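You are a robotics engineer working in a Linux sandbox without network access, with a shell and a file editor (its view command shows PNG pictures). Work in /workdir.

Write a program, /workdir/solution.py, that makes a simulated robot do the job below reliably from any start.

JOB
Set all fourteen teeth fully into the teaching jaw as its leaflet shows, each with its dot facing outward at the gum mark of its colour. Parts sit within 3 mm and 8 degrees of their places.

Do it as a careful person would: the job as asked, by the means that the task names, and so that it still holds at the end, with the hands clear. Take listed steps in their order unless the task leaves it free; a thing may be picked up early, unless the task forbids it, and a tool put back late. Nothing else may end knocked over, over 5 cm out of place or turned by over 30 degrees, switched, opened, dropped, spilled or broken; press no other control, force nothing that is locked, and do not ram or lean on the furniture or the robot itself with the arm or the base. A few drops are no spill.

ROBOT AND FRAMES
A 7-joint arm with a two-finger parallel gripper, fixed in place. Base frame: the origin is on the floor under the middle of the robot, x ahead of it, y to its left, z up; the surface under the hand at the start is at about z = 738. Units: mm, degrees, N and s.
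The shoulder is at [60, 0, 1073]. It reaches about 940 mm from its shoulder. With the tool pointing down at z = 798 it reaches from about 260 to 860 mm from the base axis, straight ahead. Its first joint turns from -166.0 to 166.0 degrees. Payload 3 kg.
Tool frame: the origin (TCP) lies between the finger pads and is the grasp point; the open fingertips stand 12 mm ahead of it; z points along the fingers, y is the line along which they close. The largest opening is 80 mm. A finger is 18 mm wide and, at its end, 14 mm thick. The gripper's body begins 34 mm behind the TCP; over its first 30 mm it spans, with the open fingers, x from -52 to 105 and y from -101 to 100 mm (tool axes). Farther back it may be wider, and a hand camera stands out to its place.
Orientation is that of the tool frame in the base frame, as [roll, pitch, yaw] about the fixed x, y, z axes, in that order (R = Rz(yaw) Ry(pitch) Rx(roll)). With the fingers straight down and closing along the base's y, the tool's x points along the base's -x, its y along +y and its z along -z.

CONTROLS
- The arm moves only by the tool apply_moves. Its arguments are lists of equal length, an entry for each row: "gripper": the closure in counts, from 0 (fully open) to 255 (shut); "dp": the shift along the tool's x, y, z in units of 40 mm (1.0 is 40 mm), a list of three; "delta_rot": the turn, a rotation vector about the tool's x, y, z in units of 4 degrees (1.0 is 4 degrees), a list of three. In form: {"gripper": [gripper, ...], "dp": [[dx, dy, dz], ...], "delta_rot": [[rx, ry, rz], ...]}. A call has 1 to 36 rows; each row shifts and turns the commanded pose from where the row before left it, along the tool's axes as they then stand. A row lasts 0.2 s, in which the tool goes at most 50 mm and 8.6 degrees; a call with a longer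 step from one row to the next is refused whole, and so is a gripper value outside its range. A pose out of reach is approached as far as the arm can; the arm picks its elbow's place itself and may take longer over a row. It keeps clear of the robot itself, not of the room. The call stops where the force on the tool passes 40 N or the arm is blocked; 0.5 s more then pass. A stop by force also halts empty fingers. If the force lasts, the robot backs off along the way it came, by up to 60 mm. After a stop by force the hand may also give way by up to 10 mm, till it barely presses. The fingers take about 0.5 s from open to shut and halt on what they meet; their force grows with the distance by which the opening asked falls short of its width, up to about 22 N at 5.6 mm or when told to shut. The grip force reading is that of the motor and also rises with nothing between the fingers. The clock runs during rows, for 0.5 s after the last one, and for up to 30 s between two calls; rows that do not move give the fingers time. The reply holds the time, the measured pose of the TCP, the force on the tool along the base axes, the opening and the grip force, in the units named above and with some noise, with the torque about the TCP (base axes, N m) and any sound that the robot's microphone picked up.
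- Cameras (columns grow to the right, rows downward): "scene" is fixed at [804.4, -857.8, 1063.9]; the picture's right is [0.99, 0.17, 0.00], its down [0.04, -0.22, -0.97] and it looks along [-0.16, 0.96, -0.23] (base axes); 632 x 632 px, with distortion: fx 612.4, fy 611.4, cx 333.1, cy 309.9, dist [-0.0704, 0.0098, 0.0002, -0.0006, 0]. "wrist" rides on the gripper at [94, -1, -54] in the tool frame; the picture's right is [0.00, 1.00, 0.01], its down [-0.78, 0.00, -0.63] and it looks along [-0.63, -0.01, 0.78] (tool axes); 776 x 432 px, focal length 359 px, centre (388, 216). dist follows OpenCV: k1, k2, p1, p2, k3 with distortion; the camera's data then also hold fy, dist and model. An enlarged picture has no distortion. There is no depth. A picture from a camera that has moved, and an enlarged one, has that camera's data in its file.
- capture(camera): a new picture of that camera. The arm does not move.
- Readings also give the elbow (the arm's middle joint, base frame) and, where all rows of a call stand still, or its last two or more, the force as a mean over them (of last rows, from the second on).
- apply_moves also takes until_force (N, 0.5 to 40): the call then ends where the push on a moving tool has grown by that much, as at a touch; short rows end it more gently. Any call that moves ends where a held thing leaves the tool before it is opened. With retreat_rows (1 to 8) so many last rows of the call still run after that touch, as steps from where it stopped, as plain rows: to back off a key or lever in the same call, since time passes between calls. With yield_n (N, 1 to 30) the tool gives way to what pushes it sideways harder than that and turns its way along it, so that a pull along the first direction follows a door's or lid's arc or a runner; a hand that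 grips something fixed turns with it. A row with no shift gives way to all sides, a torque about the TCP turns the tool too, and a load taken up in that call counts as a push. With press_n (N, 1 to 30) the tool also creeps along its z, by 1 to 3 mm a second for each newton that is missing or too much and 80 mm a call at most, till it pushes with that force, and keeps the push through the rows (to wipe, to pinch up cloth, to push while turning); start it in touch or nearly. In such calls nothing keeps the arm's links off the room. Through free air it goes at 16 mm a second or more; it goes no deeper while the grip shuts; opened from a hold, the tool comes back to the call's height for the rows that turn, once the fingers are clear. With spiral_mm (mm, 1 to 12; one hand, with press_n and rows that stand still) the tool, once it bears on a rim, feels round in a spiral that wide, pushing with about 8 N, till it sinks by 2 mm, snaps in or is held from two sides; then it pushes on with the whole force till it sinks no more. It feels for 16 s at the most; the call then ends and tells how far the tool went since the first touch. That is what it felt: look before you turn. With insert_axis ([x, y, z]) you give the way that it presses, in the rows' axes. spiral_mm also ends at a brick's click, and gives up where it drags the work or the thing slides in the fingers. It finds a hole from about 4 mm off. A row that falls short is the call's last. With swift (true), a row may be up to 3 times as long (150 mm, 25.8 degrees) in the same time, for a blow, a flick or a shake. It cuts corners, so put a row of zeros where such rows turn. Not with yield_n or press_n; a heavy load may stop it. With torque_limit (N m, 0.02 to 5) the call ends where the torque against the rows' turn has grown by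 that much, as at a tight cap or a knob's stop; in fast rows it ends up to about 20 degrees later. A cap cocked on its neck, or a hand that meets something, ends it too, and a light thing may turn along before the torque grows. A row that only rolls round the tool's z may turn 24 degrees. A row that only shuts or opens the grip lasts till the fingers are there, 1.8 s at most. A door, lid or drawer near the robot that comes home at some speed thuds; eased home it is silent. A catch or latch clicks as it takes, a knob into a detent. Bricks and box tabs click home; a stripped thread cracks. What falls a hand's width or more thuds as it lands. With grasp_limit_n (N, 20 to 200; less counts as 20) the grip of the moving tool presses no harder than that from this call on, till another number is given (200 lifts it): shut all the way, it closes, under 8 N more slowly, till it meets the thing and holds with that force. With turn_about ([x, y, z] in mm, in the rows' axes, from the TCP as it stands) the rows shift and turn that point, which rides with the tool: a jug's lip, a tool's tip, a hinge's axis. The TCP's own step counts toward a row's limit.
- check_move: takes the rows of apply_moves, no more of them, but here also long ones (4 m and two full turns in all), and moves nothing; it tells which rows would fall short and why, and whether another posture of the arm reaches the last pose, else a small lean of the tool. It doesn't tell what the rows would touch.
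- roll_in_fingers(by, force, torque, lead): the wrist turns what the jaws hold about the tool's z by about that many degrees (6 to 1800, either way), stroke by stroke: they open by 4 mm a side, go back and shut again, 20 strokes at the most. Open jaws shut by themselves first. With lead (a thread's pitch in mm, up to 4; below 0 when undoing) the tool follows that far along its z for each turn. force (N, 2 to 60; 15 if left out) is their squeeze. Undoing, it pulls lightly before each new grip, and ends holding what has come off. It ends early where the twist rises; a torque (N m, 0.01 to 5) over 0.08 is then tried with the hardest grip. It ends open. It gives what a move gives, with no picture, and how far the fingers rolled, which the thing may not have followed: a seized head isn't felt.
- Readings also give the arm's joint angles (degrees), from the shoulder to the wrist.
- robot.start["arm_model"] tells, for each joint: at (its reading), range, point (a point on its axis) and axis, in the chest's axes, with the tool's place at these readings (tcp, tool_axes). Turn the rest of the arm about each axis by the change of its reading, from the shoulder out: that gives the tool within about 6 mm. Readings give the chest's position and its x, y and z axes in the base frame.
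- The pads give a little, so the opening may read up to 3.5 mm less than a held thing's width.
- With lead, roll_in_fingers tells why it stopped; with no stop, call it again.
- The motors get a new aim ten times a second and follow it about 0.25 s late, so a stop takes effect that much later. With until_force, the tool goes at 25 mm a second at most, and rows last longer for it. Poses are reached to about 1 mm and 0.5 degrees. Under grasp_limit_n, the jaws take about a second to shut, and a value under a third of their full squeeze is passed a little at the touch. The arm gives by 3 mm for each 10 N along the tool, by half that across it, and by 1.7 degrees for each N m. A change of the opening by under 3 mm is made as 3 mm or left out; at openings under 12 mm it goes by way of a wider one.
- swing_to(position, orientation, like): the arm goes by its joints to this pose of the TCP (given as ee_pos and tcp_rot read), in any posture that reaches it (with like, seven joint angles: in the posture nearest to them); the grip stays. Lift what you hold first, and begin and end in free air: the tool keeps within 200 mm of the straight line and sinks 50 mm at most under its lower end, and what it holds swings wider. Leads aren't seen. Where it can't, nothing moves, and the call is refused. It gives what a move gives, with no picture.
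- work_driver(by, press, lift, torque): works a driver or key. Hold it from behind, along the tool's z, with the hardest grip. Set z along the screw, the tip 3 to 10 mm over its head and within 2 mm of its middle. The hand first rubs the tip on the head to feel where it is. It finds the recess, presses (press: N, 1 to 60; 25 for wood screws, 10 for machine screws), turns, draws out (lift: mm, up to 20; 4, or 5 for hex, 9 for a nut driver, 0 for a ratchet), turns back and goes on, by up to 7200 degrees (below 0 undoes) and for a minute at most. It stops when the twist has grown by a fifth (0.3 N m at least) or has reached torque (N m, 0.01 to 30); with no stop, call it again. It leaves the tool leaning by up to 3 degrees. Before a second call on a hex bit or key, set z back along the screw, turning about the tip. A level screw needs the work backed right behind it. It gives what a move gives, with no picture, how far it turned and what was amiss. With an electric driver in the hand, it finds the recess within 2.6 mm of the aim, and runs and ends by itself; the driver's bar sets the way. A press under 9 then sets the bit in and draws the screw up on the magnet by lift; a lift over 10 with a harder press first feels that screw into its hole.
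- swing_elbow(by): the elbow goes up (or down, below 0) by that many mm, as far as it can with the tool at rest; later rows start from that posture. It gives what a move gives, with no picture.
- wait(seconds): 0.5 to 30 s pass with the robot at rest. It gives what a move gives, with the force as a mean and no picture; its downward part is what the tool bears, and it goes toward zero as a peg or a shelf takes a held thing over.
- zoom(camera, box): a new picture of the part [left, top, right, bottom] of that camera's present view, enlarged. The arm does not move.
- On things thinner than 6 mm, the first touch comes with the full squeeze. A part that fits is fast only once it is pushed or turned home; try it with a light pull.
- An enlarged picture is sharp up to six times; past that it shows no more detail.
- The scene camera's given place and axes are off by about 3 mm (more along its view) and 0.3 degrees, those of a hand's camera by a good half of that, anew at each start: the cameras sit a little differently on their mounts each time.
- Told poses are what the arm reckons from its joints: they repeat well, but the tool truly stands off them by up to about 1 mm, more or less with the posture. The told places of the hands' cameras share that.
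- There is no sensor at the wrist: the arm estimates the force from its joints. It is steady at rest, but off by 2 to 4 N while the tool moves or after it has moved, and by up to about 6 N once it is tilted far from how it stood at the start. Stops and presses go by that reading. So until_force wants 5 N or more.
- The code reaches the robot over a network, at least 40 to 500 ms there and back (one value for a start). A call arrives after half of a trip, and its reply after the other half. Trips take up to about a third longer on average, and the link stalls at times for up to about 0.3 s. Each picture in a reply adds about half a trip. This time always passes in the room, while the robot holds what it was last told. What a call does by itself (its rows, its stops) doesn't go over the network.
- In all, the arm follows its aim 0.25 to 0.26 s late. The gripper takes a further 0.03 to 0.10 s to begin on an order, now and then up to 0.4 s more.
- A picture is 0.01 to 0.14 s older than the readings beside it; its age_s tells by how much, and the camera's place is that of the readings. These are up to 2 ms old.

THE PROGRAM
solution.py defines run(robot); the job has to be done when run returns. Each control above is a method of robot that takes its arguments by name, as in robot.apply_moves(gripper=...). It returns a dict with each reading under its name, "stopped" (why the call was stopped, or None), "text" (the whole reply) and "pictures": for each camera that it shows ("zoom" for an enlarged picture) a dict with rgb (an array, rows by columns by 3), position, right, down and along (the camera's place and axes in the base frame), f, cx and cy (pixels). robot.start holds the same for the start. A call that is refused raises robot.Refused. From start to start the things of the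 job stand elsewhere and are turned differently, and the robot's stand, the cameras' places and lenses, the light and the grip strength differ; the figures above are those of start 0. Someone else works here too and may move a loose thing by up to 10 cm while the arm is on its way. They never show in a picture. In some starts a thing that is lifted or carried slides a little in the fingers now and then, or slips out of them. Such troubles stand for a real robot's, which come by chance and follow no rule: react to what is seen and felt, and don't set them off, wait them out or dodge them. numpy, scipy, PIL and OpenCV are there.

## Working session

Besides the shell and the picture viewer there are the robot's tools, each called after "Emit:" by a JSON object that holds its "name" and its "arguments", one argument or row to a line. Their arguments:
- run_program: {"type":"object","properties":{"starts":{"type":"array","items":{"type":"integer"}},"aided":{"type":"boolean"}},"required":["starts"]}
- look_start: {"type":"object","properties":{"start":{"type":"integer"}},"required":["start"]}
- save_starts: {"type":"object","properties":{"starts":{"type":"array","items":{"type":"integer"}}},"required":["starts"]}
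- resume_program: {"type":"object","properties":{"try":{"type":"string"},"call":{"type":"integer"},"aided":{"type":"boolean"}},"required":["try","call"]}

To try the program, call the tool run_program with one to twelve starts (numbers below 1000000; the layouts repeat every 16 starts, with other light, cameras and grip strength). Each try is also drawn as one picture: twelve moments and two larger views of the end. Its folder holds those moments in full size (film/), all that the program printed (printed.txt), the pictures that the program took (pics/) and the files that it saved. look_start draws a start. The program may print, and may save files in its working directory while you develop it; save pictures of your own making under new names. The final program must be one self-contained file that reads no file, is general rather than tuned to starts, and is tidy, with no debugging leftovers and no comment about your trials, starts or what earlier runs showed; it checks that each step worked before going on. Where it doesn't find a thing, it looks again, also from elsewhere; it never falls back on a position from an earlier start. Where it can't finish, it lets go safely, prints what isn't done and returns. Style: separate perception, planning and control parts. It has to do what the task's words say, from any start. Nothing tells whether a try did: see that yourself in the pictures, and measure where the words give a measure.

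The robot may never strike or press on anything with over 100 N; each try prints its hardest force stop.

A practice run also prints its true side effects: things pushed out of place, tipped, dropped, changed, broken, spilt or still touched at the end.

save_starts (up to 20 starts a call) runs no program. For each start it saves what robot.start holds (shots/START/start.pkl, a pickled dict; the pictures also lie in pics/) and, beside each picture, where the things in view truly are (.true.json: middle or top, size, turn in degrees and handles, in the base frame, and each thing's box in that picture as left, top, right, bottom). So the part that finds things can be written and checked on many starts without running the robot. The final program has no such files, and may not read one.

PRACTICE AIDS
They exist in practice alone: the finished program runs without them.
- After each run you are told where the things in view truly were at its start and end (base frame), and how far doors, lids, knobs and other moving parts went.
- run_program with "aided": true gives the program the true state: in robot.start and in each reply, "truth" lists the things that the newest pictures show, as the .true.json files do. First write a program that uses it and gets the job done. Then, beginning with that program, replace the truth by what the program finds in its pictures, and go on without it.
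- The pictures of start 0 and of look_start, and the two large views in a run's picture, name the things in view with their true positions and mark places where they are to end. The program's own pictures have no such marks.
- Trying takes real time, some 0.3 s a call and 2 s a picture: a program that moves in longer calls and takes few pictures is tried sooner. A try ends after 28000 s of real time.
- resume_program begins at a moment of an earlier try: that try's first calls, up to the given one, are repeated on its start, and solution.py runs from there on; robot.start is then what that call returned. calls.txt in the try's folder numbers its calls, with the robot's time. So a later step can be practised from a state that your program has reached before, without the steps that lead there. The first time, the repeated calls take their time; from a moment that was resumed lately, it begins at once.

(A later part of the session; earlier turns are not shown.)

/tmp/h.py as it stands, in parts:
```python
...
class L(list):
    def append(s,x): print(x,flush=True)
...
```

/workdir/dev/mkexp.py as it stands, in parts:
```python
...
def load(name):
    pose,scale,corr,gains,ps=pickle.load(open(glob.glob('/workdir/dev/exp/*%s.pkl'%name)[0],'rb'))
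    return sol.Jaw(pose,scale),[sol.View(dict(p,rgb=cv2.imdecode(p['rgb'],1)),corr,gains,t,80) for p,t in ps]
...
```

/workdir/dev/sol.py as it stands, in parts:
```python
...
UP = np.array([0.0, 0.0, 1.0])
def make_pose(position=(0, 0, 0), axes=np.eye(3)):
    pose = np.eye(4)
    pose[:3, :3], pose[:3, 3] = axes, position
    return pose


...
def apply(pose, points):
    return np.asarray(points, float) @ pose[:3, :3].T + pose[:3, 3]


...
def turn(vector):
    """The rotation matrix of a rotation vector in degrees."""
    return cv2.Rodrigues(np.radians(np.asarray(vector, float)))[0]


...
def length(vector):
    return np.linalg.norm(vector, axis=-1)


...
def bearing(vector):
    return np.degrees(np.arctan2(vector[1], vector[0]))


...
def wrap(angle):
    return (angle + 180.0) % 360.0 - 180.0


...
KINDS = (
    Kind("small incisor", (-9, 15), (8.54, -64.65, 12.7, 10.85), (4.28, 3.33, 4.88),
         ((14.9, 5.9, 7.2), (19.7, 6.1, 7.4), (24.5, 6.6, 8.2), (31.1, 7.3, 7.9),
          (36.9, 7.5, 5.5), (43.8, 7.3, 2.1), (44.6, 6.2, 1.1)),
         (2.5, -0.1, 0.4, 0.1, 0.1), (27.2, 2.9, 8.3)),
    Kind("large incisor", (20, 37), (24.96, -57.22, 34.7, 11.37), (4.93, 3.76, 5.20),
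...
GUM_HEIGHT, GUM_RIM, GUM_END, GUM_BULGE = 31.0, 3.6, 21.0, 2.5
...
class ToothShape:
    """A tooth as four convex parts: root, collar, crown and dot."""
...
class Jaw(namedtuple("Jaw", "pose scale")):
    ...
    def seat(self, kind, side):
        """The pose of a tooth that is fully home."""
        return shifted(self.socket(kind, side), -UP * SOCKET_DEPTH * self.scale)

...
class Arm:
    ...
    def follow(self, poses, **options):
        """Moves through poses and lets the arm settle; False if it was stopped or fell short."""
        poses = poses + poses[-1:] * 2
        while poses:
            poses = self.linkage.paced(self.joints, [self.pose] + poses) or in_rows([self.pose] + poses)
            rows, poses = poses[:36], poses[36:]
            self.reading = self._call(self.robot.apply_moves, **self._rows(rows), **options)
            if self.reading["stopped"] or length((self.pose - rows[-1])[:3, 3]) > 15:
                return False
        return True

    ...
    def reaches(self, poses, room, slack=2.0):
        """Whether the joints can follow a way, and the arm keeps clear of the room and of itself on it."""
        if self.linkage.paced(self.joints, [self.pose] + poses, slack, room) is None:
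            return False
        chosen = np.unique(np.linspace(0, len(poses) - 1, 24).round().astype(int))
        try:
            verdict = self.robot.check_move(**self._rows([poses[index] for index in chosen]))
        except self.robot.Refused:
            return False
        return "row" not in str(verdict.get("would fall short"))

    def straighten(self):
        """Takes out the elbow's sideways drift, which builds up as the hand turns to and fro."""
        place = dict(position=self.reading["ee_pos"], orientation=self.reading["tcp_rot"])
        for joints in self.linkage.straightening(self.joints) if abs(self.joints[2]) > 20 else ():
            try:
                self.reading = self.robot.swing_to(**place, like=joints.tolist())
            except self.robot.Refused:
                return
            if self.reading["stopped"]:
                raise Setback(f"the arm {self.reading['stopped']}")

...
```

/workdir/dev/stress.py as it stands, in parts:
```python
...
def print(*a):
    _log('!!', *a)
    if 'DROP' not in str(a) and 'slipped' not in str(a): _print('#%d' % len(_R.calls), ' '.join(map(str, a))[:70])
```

Emit:
{"name": "run_program", "arguments": {
  "starts": [7004,7005,7006,7007,7008,7009,7010,7011,7012,7013,7014,7018]
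}}

```text
start 7004: the program ran to its end; ended at 1124 s after 683 calls; force stops 0; side effects: none; picture: runs/026_start7004/film.png
truly, at the start (base frame, mm): teaching jaw middle [444.0, 302.0, 748.0], turned -46.0 degrees; small incisor tooth middle [155.0, 407.0, 756.0], turned 67.0 degrees; small incisor tooth middle [802.0, 63.0, 756.0], turned -80.0 degrees; large incisor tooth middle [723.0, 261.0, 756.0], turned 167.0 degrees; large incisor tooth middle [382.0, 518.0, 756.0], turned -138.0 degrees; canine tooth middle [61.0, 476.0, 758.0], turned 108.0 degrees; canine tooth middle [679.0, -32.0, 758.0], turned 77.0 degrees; small premolar tooth middle [619.0, -6.0, 755.0], turned 163.0 degrees; small premolar tooth middle [199.0, 372.0, 755.0], turned 115.0 degrees; large premolar tooth middle [256.0, 646.0, 754.0], turned -121.0 degrees; large premolar tooth middle [540.0, 78.0, 754.0], turned -72.0 degrees; large molar tooth middle [322.0, 603.0, 753.0], turned -35.0 degrees; large molar tooth middle [498.0, 129.0, 753.0], turned -16.0 degrees; small molar tooth middle [675.0, 327.0, 752.0], turned 60.0 degrees; small molar tooth middle [182.0, 600.0, 752.0], turned 137.0 degrees; tooth rack middle [269.0, 498.0, 740.0], turned 137.0 degrees
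truly, at the end (base frame, mm): teaching jaw middle [444.0, 302.0, 748.0], turned -46.0 degrees; small incisor tooth middle [387.0, 259.0, 774.0], turned -59.0 degrees; small incisor tooth middle [400.0, 245.0, 774.0], turned -35.0 degrees; large incisor tooth middle [419.0, 238.0, 775.0], turned -11.0 degrees; large incisor tooth middle [380.0, 278.0, 775.0], turned -81.0 degrees; canine tooth middle [380.0, 300.0, 777.0], turned -95.0 degrees; canine tooth middle [440.0, 237.0, 777.0], turned 5.0 degrees; small premolar tooth middle [464.0, 241.0, 774.0], turned 15.0 degrees; small premolar tooth middle [385.0, 323.0, 774.0], turned -108.0 degrees; large premolar tooth middle [393.0, 346.0, 773.0], turned -115.0 degrees; large premolar tooth middle [487.0, 250.0, 773.0], turned 23.0 degrees; large molar tooth middle [409.0, 373.0, 772.0], turned -123.0 degrees; large molar tooth middle [515.0, 264.0, 772.0], turned 30.0 degrees; small molar tooth middle [544.0, 284.0, 771.0], turned 38.0 degrees; small molar tooth middle [430.0, 402.0, 771.0], turned -129.0 degrees; tooth rack middle [269.0, 498.0, 740.0], turned 137.0 degrees
Setback: a small premolar has slipped out of the fingers.
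Setback: the arm stopped in row 9: the held thing left the tool; the commanded pose is now the measured one.
Setback: a large molar has slipped out of the fingers.
All fourteen teeth are home.

start 7005: the program ran to its end; ended at 827 s after 431 calls; force stops 0; side effects: none; picture: runs/026_start7005/film.png
truly, at the start (base frame, mm): teaching jaw middle [549.0, 390.0, 754.0], turned -48.0 degrees; small incisor tooth middle [500.0, 564.0, 760.0], turned 18.0 degrees; small incisor tooth middle [583.0, 137.0, 760.0], turned -128.0 degrees; large incisor tooth middle [843.0, 86.0, 761.0], turned -57.0 degrees; large incisor tooth middle [197.0, 569.0, 761.0], turned -42.0 degrees; canine tooth middle [413.0, 501.0, 768.0], turned -43.0 degrees; canine tooth middle [863.0, 134.0, 763.0], turned -39.0 degrees; small premolar tooth middle [583.0, 190.0, 760.0], turned 129.0 degrees; small premolar tooth middle [464.0, 501.0, 760.0], turned -93.0 degrees; large premolar tooth middle [359.0, 570.0, 765.0], turned -61.0 degrees; large premolar tooth middle [756.0, 161.0, 765.0], turned 47.0 degrees; large molar tooth middle [330.0, 381.0, 758.0], turned 83.0 degrees; large molar tooth middle [645.0, 267.0, 758.0], turned 39.0 degrees; small molar tooth middle [773.0, 307.0, 758.0], turned -157.0 degrees; small molar tooth middle [294.0, 601.0, 763.0], turned -47.0 degrees; tooth rack middle [344.0, 570.0, 746.0], turned -31.0 degrees
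truly, at the end (base frame, mm): teaching jaw middle [549.0, 390.0, 754.0], turned -48.0 degrees; small incisor tooth middle [495.0, 352.0, 778.0], turned -62.0 degrees; small incisor tooth middle [507.0, 339.0, 778.0], turned -35.0 degrees; large incisor tooth middle [523.0, 332.0, 778.0], turned -14.0 degrees; large incisor tooth middle [489.0, 370.0, 778.0], turned -81.0 degrees; canine tooth middle [490.0, 390.0, 780.0], turned -97.0 degrees; canine tooth middle [544.0, 331.0, 780.0], turned 3.0 degrees; small premolar tooth middle [565.0, 334.0, 777.0], turned 14.0 degrees; small premolar tooth middle [495.0, 410.0, 777.0], turned -109.0 degrees; large premolar tooth middle [504.0, 431.0, 776.0], turned -117.0 degrees; large premolar tooth middle [586.0, 341.0, 776.0], turned 21.0 degrees; large molar tooth middle [518.0, 456.0, 775.0], turned -124.0 degrees; large molar tooth middle [612.0, 353.0, 775.0], turned 28.0 degrees; small molar tooth middle [639.0, 371.0, 775.0], turned 36.0 degrees; small molar tooth middle [538.0, 481.0, 775.0], turned -131.0 degrees; tooth rack middle [732.0, 184.0, 746.0], turned -48.0 degrees
All fourteen teeth are home.

start 7006: the program ran to its end; ended at 882 s after 505 calls; force stops 0; side effects: none; picture: runs/026_start7006/film.png
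truly, at the start (base frame, mm): teaching jaw middle [511.0, 285.0, 752.0], turned -50.0 degrees; small incisor tooth middle [286.0, 390.0, 759.0], turned 121.0 degrees; small incisor tooth middle [657.0, -24.0, 759.0], turned 178.0 degrees; large incisor tooth middle [848.0, 75.0, 760.0], turned 106.0 degrees; large incisor tooth middle [346.0, 495.0, 766.0], turned -127.0 degrees; canine tooth middle [469.0, 476.0, 762.0], turned 72.0 degrees; canine tooth middle [585.0, 51.0, 762.0], turned -155.0 degrees; small premolar tooth middle [598.0, 124.0, 765.0], turned 94.0 degrees; small premolar tooth middle [184.0, 471.0, 759.0], turned 173.0 degrees; large premolar tooth middle [382.0, 507.0, 764.0], turned -84.0 degrees; large premolar tooth middle [713.0, 219.0, 758.0], turned 37.0 degrees; large molar tooth middle [340.0, 586.0, 763.0], turned -152.0 degrees; large molar tooth middle [729.0, -118.0, 757.0], turned -136.0 degrees; small molar tooth middle [808.0, -101.0, 756.0], turned 141.0 degrees; small molar tooth middle [211.0, 405.0, 756.0], turned 42.0 degrees; tooth rack middle [333.0, 487.0, 744.0], turned -60.0 degrees
truly, at the end (base frame, mm): teaching jaw middle [511.0, 285.0, 752.0], turned -50.0 degrees; small incisor tooth middle [450.0, 246.0, 778.0], turned -62.0 degrees; small incisor tooth middle [462.0, 232.0, 778.0], turned -38.0 degrees; large incisor tooth middle [480.0, 223.0, 779.0], turned -15.0 degrees; large incisor tooth middle [445.0, 266.0, 779.0], turned -85.0 degrees; canine tooth middle [446.0, 288.0, 781.0], turned -102.0 degrees; canine tooth middle [502.0, 220.0, 781.0], turned -1.0 degrees; small premolar tooth middle [526.0, 223.0, 778.0], turned 12.0 degrees; small premolar tooth middle [453.0, 311.0, 778.0], turned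 -114.0 degrees; large premolar tooth middle [464.0, 333.0, 777.0], turned -120.0 degrees; large premolar tooth middle [549.0, 229.0, 777.0], turned 18.0 degrees; large molar tooth middle [481.0, 359.0, 776.0], turned -127.0 degrees; large molar tooth middle [578.0, 241.0, 776.0], turned 27.0 degrees; small molar tooth middle [610.0, 259.0, 775.0], turned 32.0 degrees; small molar tooth middle [504.0, 386.0, 775.0], turned -135.0 degrees; tooth rack middle [333.0, 487.0, 744.0], turned -60.0 degrees
All fourteen teeth are home.

start 7007: the program ran to its end; ended at 912 s after 537 calls; force stops 0; side effects: none; picture: runs/026_start7007/film.png
truly, at the start (base frame, mm): teaching jaw middle [554.0, 229.0, 752.0], turned -44.0 degrees; small incisor tooth middle [433.0, 384.0, 765.0], turned -97.0 degrees; small incisor tooth middle [758.0, -169.0, 759.0], turned 179.0 degrees; large incisor tooth middle [857.0, 30.0, 760.0], turned 60.0 degrees; large incisor tooth middle [291.0, 298.0, 760.0], turned 112.0 degrees; canine tooth middle [395.0, 505.0, 762.0], turned 38.0 degrees; canine tooth middle [805.0, 98.0, 762.0], turned -7.0 degrees; small premolar tooth middle [721.0, 180.0, 758.0], turned -162.0 degrees; small premolar tooth middle [383.0, 175.0, 758.0], turned 9.0 degrees; large premolar tooth middle [466.0, 331.0, 753.0], turned 63.0 degrees; large premolar tooth middle [740.0, -119.0, 758.0], turned 82.0 degrees; large molar tooth middle [437.0, 462.0, 757.0], turned -24.0 degrees; large molar tooth middle [570.0, -7.0, 757.0], turned -102.0 degrees; small molar tooth middle [732.0, -28.0, 762.0], turned 110.0 degrees; small molar tooth middle [282.0, 437.0, 762.0], turned -6.0 degrees; tooth rack middle [349.0, 384.0, 744.0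], turned -26.0 degrees
truly, at the end (base frame, mm): teaching jaw middle [554.0, 229.0, 752.0], turned -44.0 degrees; small incisor tooth middle [499.0, 185.0, 778.0], turned -57.0 degrees; small incisor tooth middle [512.0, 172.0, 778.0], turned -32.0 degrees; large incisor tooth middle [531.0, 165.0, 778.0], turned -10.0 degrees; large incisor tooth middle [492.0, 203.0, 778.0], turned -79.0 degrees; canine tooth middle [490.0, 225.0, 780.0], turned -95.0 degrees; canine tooth middle [553.0, 165.0, 780.0], turned 7.0 degrees; small premolar tooth middle [575.0, 170.0, 777.0], turned 18.0 degrees; small premolar tooth middle [495.0, 247.0, 777.0], turned -105.0 degrees; large premolar tooth middle [503.0, 270.0, 776.0], turned -111.0 degrees; large premolar tooth middle [597.0, 179.0, 776.0], turned 25.0 degrees; large molar tooth middle [517.0, 298.0, 775.0], turned -120.0 degrees; large molar tooth middle [625.0, 194.0, 775.0], turned 33.0 degrees; small molar tooth middle [653.0, 215.0, 775.0], turned 40.0 degrees; small molar tooth middle [536.0, 327.0, 775.0], turned -127.0 degrees; tooth rack middle [349.0, 384.0, 744.0], turned -26.0 degrees
Setback: a large molar has been moved.
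All fourteen teeth are home.

start 7008: the program ran to its end; ended at 1275 s after 693 calls; force stops 0; side effects: none; picture: runs/026_start7008/film.png
truly, at the start (base frame, mm): teaching jaw middle [522.0, 150.0, 754.0], turned -134.0 degrees; small incisor tooth middle [289.0, 320.0, 745.0], turned -79.0 degrees; small incisor tooth middle [749.0, 81.0, 761.0], turned -168.0 degrees; large incisor tooth middle [861.0, -25.0, 761.0], turned -11.0 degrees; large incisor tooth middle [259.0, 347.0, 746.0], turned -18.0 degrees; canine tooth middle [391.0, 194.0, 763.0], turned 26.0 degrees; canine tooth middle [651.0, -149.0, 763.0], turned 73.0 degrees; small premolar tooth middle [647.0, 40.0, 760.0], turned -51.0 degrees; small premolar tooth middle [541.0, 323.0, 760.0], turned 29.0 degrees; large premolar tooth middle [296.0, 454.0, 759.0], turned 43.0 degrees; large premolar tooth middle [592.0, -37.0, 759.0], turned 49.0 degrees; large molar tooth middle [295.0, 289.0, 759.0], turned 156.0 degrees; large molar tooth middle [754.0, -275.0, 759.0], turned -87.0 degrees; small molar tooth middle [795.0, -212.0, 758.0], turned -96.0 degrees; small molar tooth middle [425.0, 448.0, 758.0], turned 105.0 degrees; tooth rack middle [403.0, 349.0, 747.0], turned -41.0 degrees
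truly, at the end (base frame, mm): teaching jaw middle [522.0, 150.0, 754.0], turned -134.0 degrees; small incisor tooth middle [470.0, 188.0, 778.0], turned -122.0 degrees; small incisor tooth middle [481.0, 200.0, 778.0], turned -148.0 degrees; large incisor tooth middle [498.0, 207.0, 778.0], turned -168.0 degrees; large incisor tooth middle [463.0, 171.0, 778.0], turned -99.0 degrees; canine tooth middle [463.0, 151.0, 780.0], turned -83.0 degrees; canine tooth middle [518.0, 208.0, 780.0], turned 175.0 degrees; small premolar tooth middle [468.0, 130.0, 777.0], turned -72.0 degrees; small premolar tooth middle [539.0, 204.0, 777.0], turned 165.0 degrees; large premolar tooth middle [560.0, 197.0, 777.0], turned 157.0 degrees; large premolar tooth middle [476.0, 110.0, 777.0], turned -67.0 degrees; large molar tooth middle [490.0, 85.0, 776.0], turned -58.0 degrees; large molar tooth middle [586.0, 184.0, 776.0], turned 149.0 degrees; small molar tooth middle [508.0, 59.0, 775.0], turned -50.0 degrees; small molar tooth middle [612.0, 166.0, 775.0], turned 142.0 degrees; tooth rack middle [403.0, 349.0, 747.0], turned -41.0 degrees
Setback: a small incisor has slipped out of the fingers.
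Setback: a large incisor has slipped out of the fingers.
All fourteen teeth are home.

start 7009: the program ran to its end; ended at 954 s after 498 calls; force stops 0; side effects: none; picture: runs/026_start7009/film.png
truly, at the start (base frame, mm): teaching jaw middle [550.0, 336.0, 754.0], turned -45.0 degrees; small incisor tooth middle [320.0, 380.0, 761.0], turned -20.0 degrees; small incisor tooth middle [877.0, 257.0, 761.0], turned 54.0 degrees; large incisor tooth middle [603.0, 146.0, 762.0], turned -175.0 degrees; large incisor tooth middle [288.0, 432.0, 762.0], turned 92.0 degrees; canine tooth middle [310.0, 546.0, 769.0], turned 100.0 degrees; canine tooth middle [783.0, 247.0, 769.0], turned 67.0 degrees; small premolar tooth middle [705.0, 118.0, 760.0], turned 107.0 degrees; small premolar tooth middle [825.0, 221.0, 766.0], turned -106.0 degrees; large premolar tooth middle [288.0, 687.0, 760.0], turned -108.0 degrees; large premolar tooth middle [427.0, 505.0, 766.0], turned 172.0 degrees; large molar tooth middle [252.0, 649.0, 759.0], turned 111.0 degrees; large molar tooth middle [797.0, 298.0, 759.0], turned 135.0 degrees; small molar tooth middle [699.0, 276.0, 764.0], turned 144.0 degrees; small molar tooth middle [164.0, 512.0, 758.0], turned -142.0 degrees; tooth rack middle [363.0, 537.0, 747.0], turned -23.0 degrees
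truly, at the end (base frame, mm): teaching jaw middle [550.0, 336.0, 754.0], turned -45.0 degrees; small incisor tooth middle [496.0, 296.0, 779.0], turned -60.0 degrees; small incisor tooth middle [509.0, 283.0, 779.0], turned -34.0 degrees; large incisor tooth middle [526.0, 276.0, 779.0], turned -11.0 degrees; large incisor tooth middle [490.0, 313.0, 779.0], turned -82.0 degrees; canine tooth middle [547.0, 276.0, 781.0], turned 5.0 degrees; canine tooth middle [490.0, 334.0, 781.0], turned -97.0 degrees; small premolar tooth middle [568.0, 280.0, 778.0], turned 17.0 degrees; small premolar tooth middle [494.0, 355.0, 778.0], turned -106.0 degrees; large premolar tooth middle [590.0, 287.0, 777.0], turned 24.0 degrees; large premolar tooth middle [502.0, 377.0, 777.0], turned -115.0 degrees; large molar tooth middle [616.0, 301.0, 777.0], turned 30.0 degrees; large molar tooth middle [516.0, 402.0, 777.0], turned -122.0 degrees; small molar tooth middle [643.0, 320.0, 776.0], turned 38.0 degrees; small molar tooth middle [536.0, 430.0, 776.0], turned -129.0 degrees; tooth rack middle [766.0, 200.0, 747.0], turned -33.0 degrees
All fourteen teeth are home.

start 7010: the program ran to its end; ended at 1163 s after 666 calls; force stops 0; side effects: none; picture: runs/026_start7010/film.png
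truly, at the start (base frame, mm): teaching jaw middle [294.0, 471.0, 763.0], turned -6.0 degrees; small incisor tooth middle [64.0, 644.0, 770.0], turned -13.0 degrees; small incisor tooth middle [703.0, 379.0, 770.0], turned 65.0 degrees; large incisor tooth middle [550.0, 587.0, 770.0], turned 136.0 degrees; large incisor tooth middle [-39.0, 452.0, 755.0], turned 7.0 degrees; canine tooth middle [34.0, 382.0, 772.0], turned 149.0 degrees; canine tooth middle [449.0, 450.0, 772.0], turned 164.0 degrees; small premolar tooth middle [545.0, 324.0, 769.0], turned 3.0 degrees; small premolar tooth middle [12.0, 642.0, 769.0], turned 45.0 degrees; large premolar tooth middle [27.0, 432.0, 768.0], turned -153.0 degrees; large premolar tooth middle [425.0, 363.0, 768.0], turned -62.0 degrees; large molar tooth middle [-102.0, 399.0, 767.0], turned -84.0 degrees; large molar tooth middle [601.0, 398.0, 767.0], turned 81.0 degrees; small molar tooth middle [452.0, 561.0, 767.0], turned -166.0 degrees; small molar tooth middle [83.0, 400.0, 767.0], turned 69.0 degrees; tooth rack middle [579.0, 489.0, 755.0], turned -164.0 degrees
truly, at the end (base frame, mm): teaching jaw middle [294.0, 471.0, 763.0], turned -6.0 degrees; small incisor tooth middle [277.0, 404.0, 788.0], turned -19.0 degrees; small incisor tooth middle [295.0, 402.0, 788.0], turned 8.0 degrees; large incisor tooth middle [313.0, 408.0, 788.0], turned 28.0 degrees; large incisor tooth middle [260.0, 414.0, 788.0], turned -41.0 degrees; canine tooth middle [247.0, 430.0, 790.0], turned -54.0 degrees; canine tooth middle [331.0, 421.0, 790.0], turned 45.0 degrees; small premolar tooth middle [345.0, 439.0, 787.0], turned 54.0 degrees; small premolar tooth middle [236.0, 450.0, 787.0], turned -69.0 degrees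; large premolar tooth middle [229.0, 473.0, 786.0], turned -75.0 degrees; large premolar tooth middle [357.0, 459.0, 786.0], turned 63.0 degrees; large molar tooth middle [223.0, 502.0, 786.0], turned -83.0 degrees; large molar tooth middle [369.0, 486.0, 786.0], turned 70.0 degrees; small molar tooth middle [378.0, 519.0, 785.0], turned 76.0 degrees; small molar tooth middle [221.0, 537.0, 785.0], turned -90.0 degrees; tooth rack middle [25.0, 535.0, 755.0], turned -7.0 degrees
Setback: a large molar has been moved.
All fourteen teeth are home.

start 7011: the program ran to its end; ended at 1000 s after 515 calls; force stops 0; side effects: none; picture: runs/026_start7011/film.png
truly, at the start (base frame, mm): teaching jaw middle [475.0, 362.0, 751.0], turned -37.0 degrees; small incisor tooth middle [314.0, 648.0, 758.0], turned 28.0 degrees; small incisor tooth middle [324.0, 530.0, 765.0], turned -40.0 degrees; large incisor tooth middle [570.0, 232.0, 765.0], turned -7.0 degrees; large incisor tooth middle [702.0, 145.0, 765.0], turned -86.0 degrees; canine tooth middle [309.0, 452.0, 767.0], turned -64.0 degrees; canine tooth middle [689.0, 307.0, 761.0], turned 16.0 degrees; small premolar tooth middle [608.0, 58.0, 757.0], turned -56.0 degrees; small premolar tooth middle [281.0, 592.0, 764.0], turned 4.0 degrees; large premolar tooth middle [313.0, 399.0, 743.0], turned -107.0 degrees; large premolar tooth middle [822.0, 41.0, 757.0], turned -45.0 degrees; large molar tooth middle [231.0, 400.0, 756.0], turned 104.0 degrees; large molar tooth middle [826.0, 114.0, 756.0], turned 57.0 degrees; small molar tooth middle [703.0, 56.0, 761.0], turned -147.0 degrees; small molar tooth middle [122.0, 534.0, 755.0], turned -167.0 degrees; tooth rack middle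 [264.0, 535.0, 742.0], turned -57.0 degrees
truly, at the end (base frame, mm): teaching jaw middle [475.0, 362.0, 751.0], turned -37.0 degrees; small incisor tooth middle [438.0, 297.0, 778.0], turned -23.0 degrees; small incisor tooth middle [422.0, 309.0, 778.0], turned -48.0 degrees; large incisor tooth middle [458.0, 292.0, 778.0], turned -1.0 degrees; large incisor tooth middle [412.0, 327.0, 778.0], turned -71.0 degrees; canine tooth middle [408.0, 350.0, 781.0], turned -87.0 degrees; canine tooth middle [481.0, 295.0, 781.0], turned 14.0 degrees; small premolar tooth middle [504.0, 304.0, 777.0], turned 25.0 degrees; small premolar tooth middle [409.0, 374.0, 777.0], turned -100.0 degrees; large premolar tooth middle [415.0, 400.0, 776.0], turned -105.0 degrees; large premolar tooth middle [527.0, 315.0, 776.0], turned 32.0 degrees; large molar tooth middle [553.0, 335.0, 775.0], turned 38.0 degrees; large molar tooth middle [426.0, 431.0, 775.0], turned -114.0 degrees; small molar tooth middle [581.0, 360.0, 775.0], turned 47.0 degrees; small molar tooth middle [443.0, 464.0, 775.0], turned -120.0 degrees; tooth rack middle [264.0, 535.0, 742.0], turned -57.0 degrees
Setback: a large molar is not where it was.
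All fourteen teeth are home.

start 7012: the program ran to its end; ended at 1018 s after 566 calls; force stops 0; side effects: none; picture: runs/026_start7012/film.png
truly, at the start (base frame, mm): teaching jaw middle [526.0, 317.0, 765.0], turned -32.0 degrees; small incisor tooth middle [199.0, 590.0, 773.0], turned 179.0 degrees; small incisor tooth middle [235.0, 555.0, 779.0], turned 165.0 degrees; large incisor tooth middle [224.0, 514.0, 779.0], turned 78.0 degrees; large incisor tooth middle [662.0, 109.0, 779.0], turned -93.0 degrees; canine tooth middle [631.0, 133.0, 781.0], turned 79.0 degrees; canine tooth middle [438.0, 499.0, 781.0], turned -39.0 degrees; small premolar tooth middle [592.0, 105.0, 772.0], turned 6.0 degrees; small premolar tooth middle [240.0, 422.0, 772.0], turned -121.0 degrees; large premolar tooth middle [325.0, 361.0, 771.0], turned 0.0 degrees; large premolar tooth middle [713.0, 254.0, 771.0], turned 3.0 degrees; large molar tooth middle [172.0, 525.0, 770.0], turned -164.0 degrees; large molar tooth middle [687.0, -2.0, 770.0], turned 27.0 degrees; small molar tooth middle [399.0, 521.0, 776.0], turned -140.0 degrees; small molar tooth middle [761.0, 14.0, 776.0], turned -166.0 degrees; tooth rack middle [734.0, 109.0, 757.0], turned 134.0 degrees
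truly, at the end (base frame, mm): teaching jaw middle [526.0, 317.0, 765.0], turned -32.0 degrees; small incisor tooth middle [480.0, 261.0, 792.0], turned -43.0 degrees; small incisor tooth middle [496.0, 251.0, 792.0], turned -20.0 degrees; large incisor tooth middle [469.0, 278.0, 792.0], turned -66.0 degrees; large incisor tooth middle [516.0, 248.0, 792.0], turned 2.0 degrees; canine tooth middle [537.0, 252.0, 794.0], turned 20.0 degrees; canine tooth middle [463.0, 299.0, 794.0], turned -82.0 degrees; small premolar tooth middle [559.0, 262.0, 791.0], turned 29.0 degrees; small premolar tooth middle [462.0, 323.0, 791.0], turned -92.0 degrees; large premolar tooth middle [466.0, 348.0, 790.0], turned -98.0 degrees; large premolar tooth middle [580.0, 276.0, 790.0], turned 37.0 degrees; large molar tooth middle [474.0, 378.0, 789.0], turned -108.0 degrees; large molar tooth middle [604.0, 296.0, 789.0], turned 45.0 degrees; small molar tooth middle [488.0, 411.0, 788.0], turned -115.0 degrees; small molar tooth middle [628.0, 323.0, 788.0], turned 52.0 degrees; tooth rack middle [329.0, 506.0, 757.0], turned 143.0 degrees
Setback: a canine has slipped out of the fingers.
Setback: a large molar has slipped out of the fingers.
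All fourteen teeth are home.

start 7013: the program ran to its end; ended at 1025 s after 487 calls; force stops 0; side effects: none; picture: runs/026_start7013/film.png
truly, at the start (base frame, mm): teaching jaw middle [394.0, 523.0, 764.0], turned -48.0 degrees; small incisor tooth middle [96.0, 738.0, 776.0], turned -164.0 degrees; small incisor tooth middle [496.0, 226.0, 770.0], turned 122.0 degrees; large incisor tooth middle [711.0, 247.0, 771.0], turned -79.0 degrees; large incisor tooth middle [163.0, 756.0, 776.0], turned -133.0 degrees; canine tooth middle [325.0, 654.0, 773.0], turned -152.0 degrees; canine tooth middle [576.0, 452.0, 773.0], turned -7.0 degrees; small premolar tooth middle [469.0, 285.0, 769.0], turned -167.0 degrees; small premolar tooth middle [365.0, 698.0, 769.0], turned -13.0 degrees; large premolar tooth middle [113.0, 586.0, 769.0], turned 107.0 degrees; large premolar tooth middle [713.0, 321.0, 769.0], turned 90.0 degrees; large molar tooth middle [239.0, 832.0, 768.0], turned -132.0 degrees; large molar tooth middle [598.0, 401.0, 768.0], turned 29.0 degrees; small molar tooth middle [611.0, 140.0, 767.0], turned 136.0 degrees; small molar tooth middle [46.0, 730.0, 767.0], turned -6.0 degrees; tooth rack middle [556.0, 317.0, 756.0], turned 131.0 degrees
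truly, at the end (base frame, mm): teaching jaw middle [394.0, 523.0, 764.0], turned -48.0 degrees; small incisor tooth middle [340.0, 486.0, 787.0], turned -61.0 degrees; small incisor tooth middle [351.0, 473.0, 787.0], turned -35.0 degrees; large incisor tooth middle [368.0, 466.0, 788.0], turned -14.0 degrees; large incisor tooth middle [335.0, 503.0, 788.0], turned -82.0 degrees; canine tooth middle [335.0, 524.0, 790.0], turned -99.0 degrees; canine tooth middle [388.0, 464.0, 790.0], turned 2.0 degrees; small premolar tooth middle [409.0, 467.0, 787.0], turned 12.0 degrees; small premolar tooth middle [340.0, 544.0, 787.0], turned -109.0 degrees; large premolar tooth middle [350.0, 565.0, 786.0], turned -117.0 degrees; large premolar tooth middle [430.0, 474.0, 786.0], turned 21.0 degrees; large molar tooth middle [364.0, 589.0, 785.0], turned -126.0 degrees; large molar tooth middle [456.0, 485.0, 785.0], turned 28.0 degrees; small molar tooth middle [484.0, 503.0, 784.0], turned 35.0 degrees; small molar tooth middle [384.0, 614.0, 784.0], turned -132.0 degrees; tooth rack middle [556.0, 317.0, 756.0], turned 131.0 degrees
All fourteen teeth are home.

start 7014: the program ran to its end; ended at 912 s after 539 calls; force stops 0; side effects: none; picture: runs/026_start7014/film.png
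truly, at the start (base frame, mm): teaching jaw middle [584.0, 356.0, 749.0], turned -44.0 degrees; small incisor tooth middle [515.0, 573.0, 756.0], turned -52.0 degrees; small incisor tooth middle [595.0, 173.0, 756.0], turned -79.0 degrees; large incisor tooth middle [923.0, 65.0, 757.0], turned -59.0 degrees; large incisor tooth middle [453.0, 587.0, 757.0], turned -175.0 degrees; canine tooth middle [230.0, 589.0, 759.0], turned -165.0 degrees; canine tooth middle [580.0, 119.0, 759.0], turned -24.0 degrees; small premolar tooth middle [719.0, 256.0, 762.0], turned 97.0 degrees; small premolar tooth middle [430.0, 469.0, 762.0], turned -175.0 degrees; large premolar tooth middle [393.0, 532.0, 761.0], turned -12.0 degrees; large premolar tooth middle [769.0, 106.0, 761.0], turned -64.0 degrees; large molar tooth middle [364.0, 652.0, 760.0], turned -175.0 degrees; large molar tooth middle [791.0, -3.0, 754.0], turned -51.0 degrees; small molar tooth middle [651.0, 90.0, 753.0], turned 58.0 degrees; small molar tooth middle [402.0, 691.0, 753.0], turned 33.0 degrees
truly, at the end (base frame, mm): teaching jaw middle [584.0, 356.0, 749.0], turned -44.0 degrees; small incisor tooth middle [528.0, 311.0, 775.0], turned -55.0 degrees; small incisor tooth middle [541.0, 298.0, 775.0], turned -32.0 degrees; large incisor tooth middle [560.0, 291.0, 776.0], turned -9.0 degrees; large incisor tooth middle [520.0, 329.0, 776.0], turned -78.0 degrees; canine tooth middle [519.0, 352.0, 778.0], turned -93.0 degrees; canine tooth middle [583.0, 291.0, 778.0], turned 6.0 degrees; small premolar tooth middle [606.0, 296.0, 775.0], turned 18.0 degrees; small premolar tooth middle [523.0, 376.0, 775.0], turned -105.0 degrees; large premolar tooth middle [531.0, 399.0, 774.0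], turned -114.0 degrees; large premolar tooth middle [629.0, 305.0, 774.0], turned 26.0 degrees; large molar tooth middle [546.0, 427.0, 773.0], turned -121.0 degrees; large molar tooth middle [657.0, 320.0, 773.0], turned 32.0 degrees; small molar tooth middle [686.0, 342.0, 772.0], turned 39.0 degrees; small molar tooth middle [566.0, 457.0, 772.0], turned -127.0 degrees; tooth rack middle [754.0, 163.0, 741.0], turned -43.0 degrees
Setback: a small molar has been moved.
All fourteen teeth are home.

start 7018: the program ran to its end; ended at 935 s after 529 calls; force stops 0; side effects: none; picture: runs/026_start7018/film.png
truly, at the start (base frame, mm): teaching jaw middle [594.0, 179.0, 765.0], turned -53.0 degrees; small incisor tooth middle [415.0, 326.0, 773.0], turned -153.0 degrees; small incisor tooth middle [841.0, 46.0, 773.0], turned -177.0 degrees; large incisor tooth middle [941.0, -65.0, 756.0], turned -115.0 degrees; large incisor tooth middle [490.0, 295.0, 773.0], turned 179.0 degrees; canine tooth middle [321.0, 383.0, 775.0], turned -50.0 degrees; canine tooth middle [827.0, -216.0, 775.0], turned -47.0 degrees; small premolar tooth middle [648.0, -52.0, 772.0], turned -154.0 degrees; small premolar tooth middle [467.0, 382.0, 778.0], turned 90.0 degrees; large premolar tooth middle [516.0, 417.0, 778.0], turned 65.0 degrees; large premolar tooth middle [626.0, -30.0, 757.0], turned 152.0 degrees; large molar tooth middle [319.0, 310.0, 770.0], turned -16.0 degrees; large molar tooth middle [773.0, -196.0, 770.0], turned -35.0 degrees; small molar tooth middle [730.0, 108.0, 770.0], turned -13.0 degrees; small molar tooth middle [366.0, 435.0, 776.0], turned -134.0 degrees
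truly, at the end (base frame, mm): teaching jaw middle [594.0, 179.0, 765.0], turned -53.0 degrees; small incisor tooth middle [529.0, 142.0, 792.0], turned -65.0 degrees; small incisor tooth middle [541.0, 127.0, 792.0], turned -45.0 degrees; large incisor tooth middle [559.0, 117.0, 793.0], turned -20.0 degrees; large incisor tooth middle [525.0, 163.0, 793.0], turned -88.0 degrees; canine tooth middle [527.0, 185.0, 795.0], turned -105.0 degrees; canine tooth middle [582.0, 113.0, 795.0], turned -2.0 degrees; small premolar tooth middle [606.0, 114.0, 791.0], turned 7.0 degrees; small premolar tooth middle [535.0, 208.0, 791.0], turned -115.0 degrees; large premolar tooth middle [631.0, 120.0, 791.0], turned 16.0 degrees; large premolar tooth middle [547.0, 231.0, 791.0], turned -122.0 degrees; large molar tooth middle [566.0, 257.0, 790.0], turned -130.0 degrees; large molar tooth middle [661.0, 131.0, 790.0], turned 23.0 degrees; small molar tooth middle [694.0, 148.0, 789.0], turned 30.0 degrees; small molar tooth middle [591.0, 284.0, 789.0], turned -136.0 degrees; tooth rack middle [784.0, -25.0, 757.0], turned -39.0 degrees
All fourteen teeth are home.
```

```bash
cd /workdir && export OMP_NUM_THREADS=1; cmp solution.py runs/026_start7004/solution.py && echo same; python - <<'E'
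import sys; sys.path.insert(0,'dev')
from sol import *
D={7004:"444 302 748 -46|387 259 774 -59|400 245 774 -35|419 238 775 -11|380 278 775 -81|380 300 777 -95|440 237 777 5|464 241 774 15|385 323 774 -108|393 346 773 -115|487 250 773 23|409 373 772 -123|515 264 772 30|544 284 771 38|430 402 771 -129",
7005:"549 390 754 -48|495 352 778 -62|507 339 778 -35|523 332 778 -14|489 370 778 -81|490 390 780 -97|544 331 780 3|565 334 777 14|495 410 777 -109|504 431 776 -117|586 341 776 21|518 456 775 -124|612 353 775 28|639 371 775 36|538 481 775 -131",
7006:"511 285 752 -50|450 246 778 -62|462 232 778 -38|480 223 779 -15|445 266 779 -85|446 288 781 -102|502 220 781 -1|526 223 778 12|453 311 778 -114|464 333 777 -120|549 229 777 18|481 359 776 -127|578 241 776 27|610 259 775 32|504 386 775 -135",
7007:"554 229 752 -44|499 185 778 -57|512 172 778 -32|531 165 778 -10|492 203 778 -79|490 225 780 -95|553 165 780 7|575 170 777 18|495 247 777 -105|503 270 776 -111|597 179 776 25|517 298 775 -120|625 194 775 33|653 215 775 40|536 327 775 -127",
7008:"522 150 754 -134|470 188 778 -122|481 200 778 -148|498 207 778 -168|463 171 778 -99|463 151 780 -83|518 208 780 175|468 130 777 -72|539 204 777 165|560 197 777 157|476 110 777 -67|490 85 776 -58|586 184 776 149|508 59 775 -50|612 166 775 142",
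7009:"550 336 754 -45|496 296 779 -60|509 283 779 -34|526 276 779 -11|490 313 779 -82|547 276 781 5|490 334 781 -97|568 280 778 17|494 355 778 -106|590 287 777 24|502 377 777 -115|616 301 777 30|516 402 777 -122|643 320 776 38|536 430 776 -129",
7010:"294 471 763 -6|277 404 788 -19|295 402 788 8|313 408 788 28|260 414 788 -41|247 430 790 -54|331 421 790 45|345 439 787 54|236 450 787 -69|229 473 786 -75|357 459 786 63|223 502 786 -83|369 486 786 70|378 519 785 76|221 537 785 -90",
7011:"475 362 751 -37|438 297 778 -23|422 309 778 -48|458 292 778 -1|412 327 778 -71|408 350 781 -87|481 295 781 14|504 304 777 25|409 374 777 -100|415 400 776 -105|527 315 776 32|553 335 775 38|426 431 775 -114|581 360 775 47|443 464 775 -120",
7012:"526 317 765 -32|480 261 792 -43|496 251 792 -20|469 278 792 -66|516 248 792 2|537 252 794 20|463 299 794 -82|559 262 791 29|462 323 791 -92|466 348 790 -98|580 276 790 37|474 378 789 -108|604 296 789 45|488 411 788 -115|628 323 788 52",
7013:"394 523 764 -48|340 486 787 -61|351 473 787 -35|368 466 788 -14|335 503 788 -82|335 524 790 -99|388 464 790 2|409 467 787 12|340 544 787 -109|350 565 786 -117|430 474 786 21|364 589 785 -126|456 485 785 28|484 503 784 35|384 614 784 -132",
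7014:"584 356 749 -44|528 311 775 -55|541 298 775 -32|560 291 776 -9|520 329 776 -78|519 352 778 -93|583 291 778 6|606 296 775 18|523 376 775 -105|531 399 774 -114|629 305 774 26|546 427 773 -121|657 320 773 32|686 342 772 39|566 457 772 -127",
7018:"594 179 765 -53|529 142 792 -65|541 127 792 -45|559 117 793 -20|525 163 793 -88|527 185 795 -105|582 113 795 -2|606 114 791 7|535 208 791 -115|631 120 791 16|547 231 791 -122|566 257 790 -130|661 131 790 23|694 148 789 30|591 284 789 -136"}
import pickle
for s,txt in D.items():
    a=np.array([r.split() for r in txt.split('|')],float); j,t=a[0],a[1:]
    sc=pickle.load(open('dev/world%d.pkl'%(s%16),'rb'))[1].scale
    jaw=Jaw(make_pose(j[:3]+UP*GUM_HEIGHT*sc/2,turn(UP*j[3])),sc); e=[]; used=set()
    for i,r in enumerate(t):
        k=KINDS[i//2]; sh=ToothShape(k,sc); side=min((1,-1),key=lambda d:length(jaw.seat(k,d)[:2,3]-r[:2])); seat=jaw.seat(k,side); used.add((i//2,side))
        d=r[:3]-apply(seat,UP*sh.height/2); e.append((length(d[:2]),abs(d[2]),abs(wrap(r[3]-bearing(seat[:3,0])))))
    print(s,len(used),'max xy %.1f z %.1f yaw %.1f'%tuple(np.max(e,0)))
E
awk '$2>600' runs/026_start7004/calls.txt | tr '\n' ';' | sed 's/apply_moves/m/g; s/check_move/c/g; s/zoom/Z/g; s/swing_to/s/g; s/ [0-9.]* s //g' | cut -c1-900
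```

```text
same
7004 14 max xy 1.3 z 1.4 yaw 1.7
7005 14 max xy 1.3 z 0.8 yaw 1.7
7006 14 max xy 1.0 z 1.3 yaw 2.7
7007 14 max xy 0.9 z 1.1 yaw 2.1
7008 14 max xy 1.1 z 1.3 yaw 2.1
7009 14 max xy 1.5 z 1.5 yaw 2.3
7010 14 max xy 1.5 z 0.7 yaw 2.6
7011 14 max xy 1.6 z 0.7 yaw 1.7
7012 14 max xy 1.0 z 1.2 yaw 3.1
7013 14 max xy 1.2 z 0.5 yaw 1.3
7014 14 max xy 1.4 z 0.9 yaw 1.7
7018 14 max xy 0.7 z 1.3 yaw 4.7
368m;369Z;370m;371m;372m;373m;374c;375m;376s;377s;378s;379Z;380c;381m;382Z;383c;384c;385m;386Z;387m;388m;389m;390c;391m;392Z;393Z;394m;395m;396m;397m;398m;399Z;400c;401m;402Z;403c;404m;405s;406s;407Z;408c;409c;410m;411Z;412m;413m;414m;415c;416m;417Z;418Z;419m;420m;421m;422m;423m;424Z;425c;426m;427s;428s;429Z;430c;431m;432m;433s;434s;435s;436Z;437c;438c;439m;440Z;441m;442m;443m;444c;445m;446Z;447Z;448m;449m;450m;451m;452m;453Z;454c;455m;456Z;457c;458m;459Z;460c;461c;462m;463Z;464m;465m;466m;467c;468m;469Z;470Z;471m;472m;473m;474m;475m;476Z;477c;478m;479Z;480c;481m;482Z;483c;484c;485m;486Z;487m;488m;489m;490c;491m;492Z;493m;494m;495m;496m;497c;498m;499Z;500c;501m;502Z;503c;504c;505m;506Z;507m;508m;509m;510c;511m;512m;513c;514c;515m;516m;517m;518c;519m;520Z;521c;522m;523Z;524c;525m;526Z;527c;528m;529Z;530c;531m;532Z;533c;534m;535s;536s;537Z;538c;539m;540Z;541c;542c;543m;544Z;545m;546m;547m;
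```

View /workdir/runs/026_start7004/film.png

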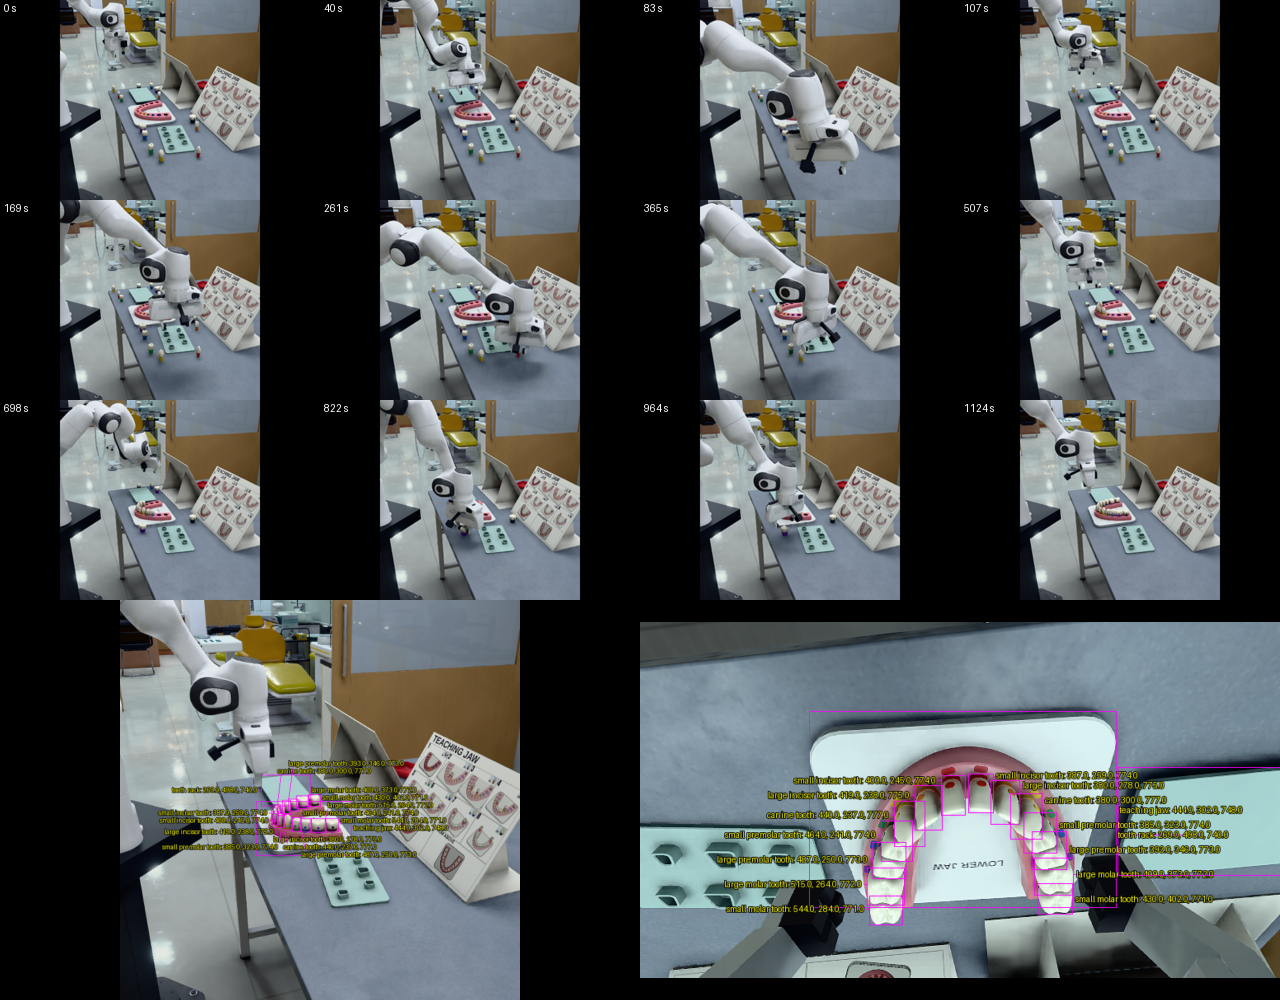

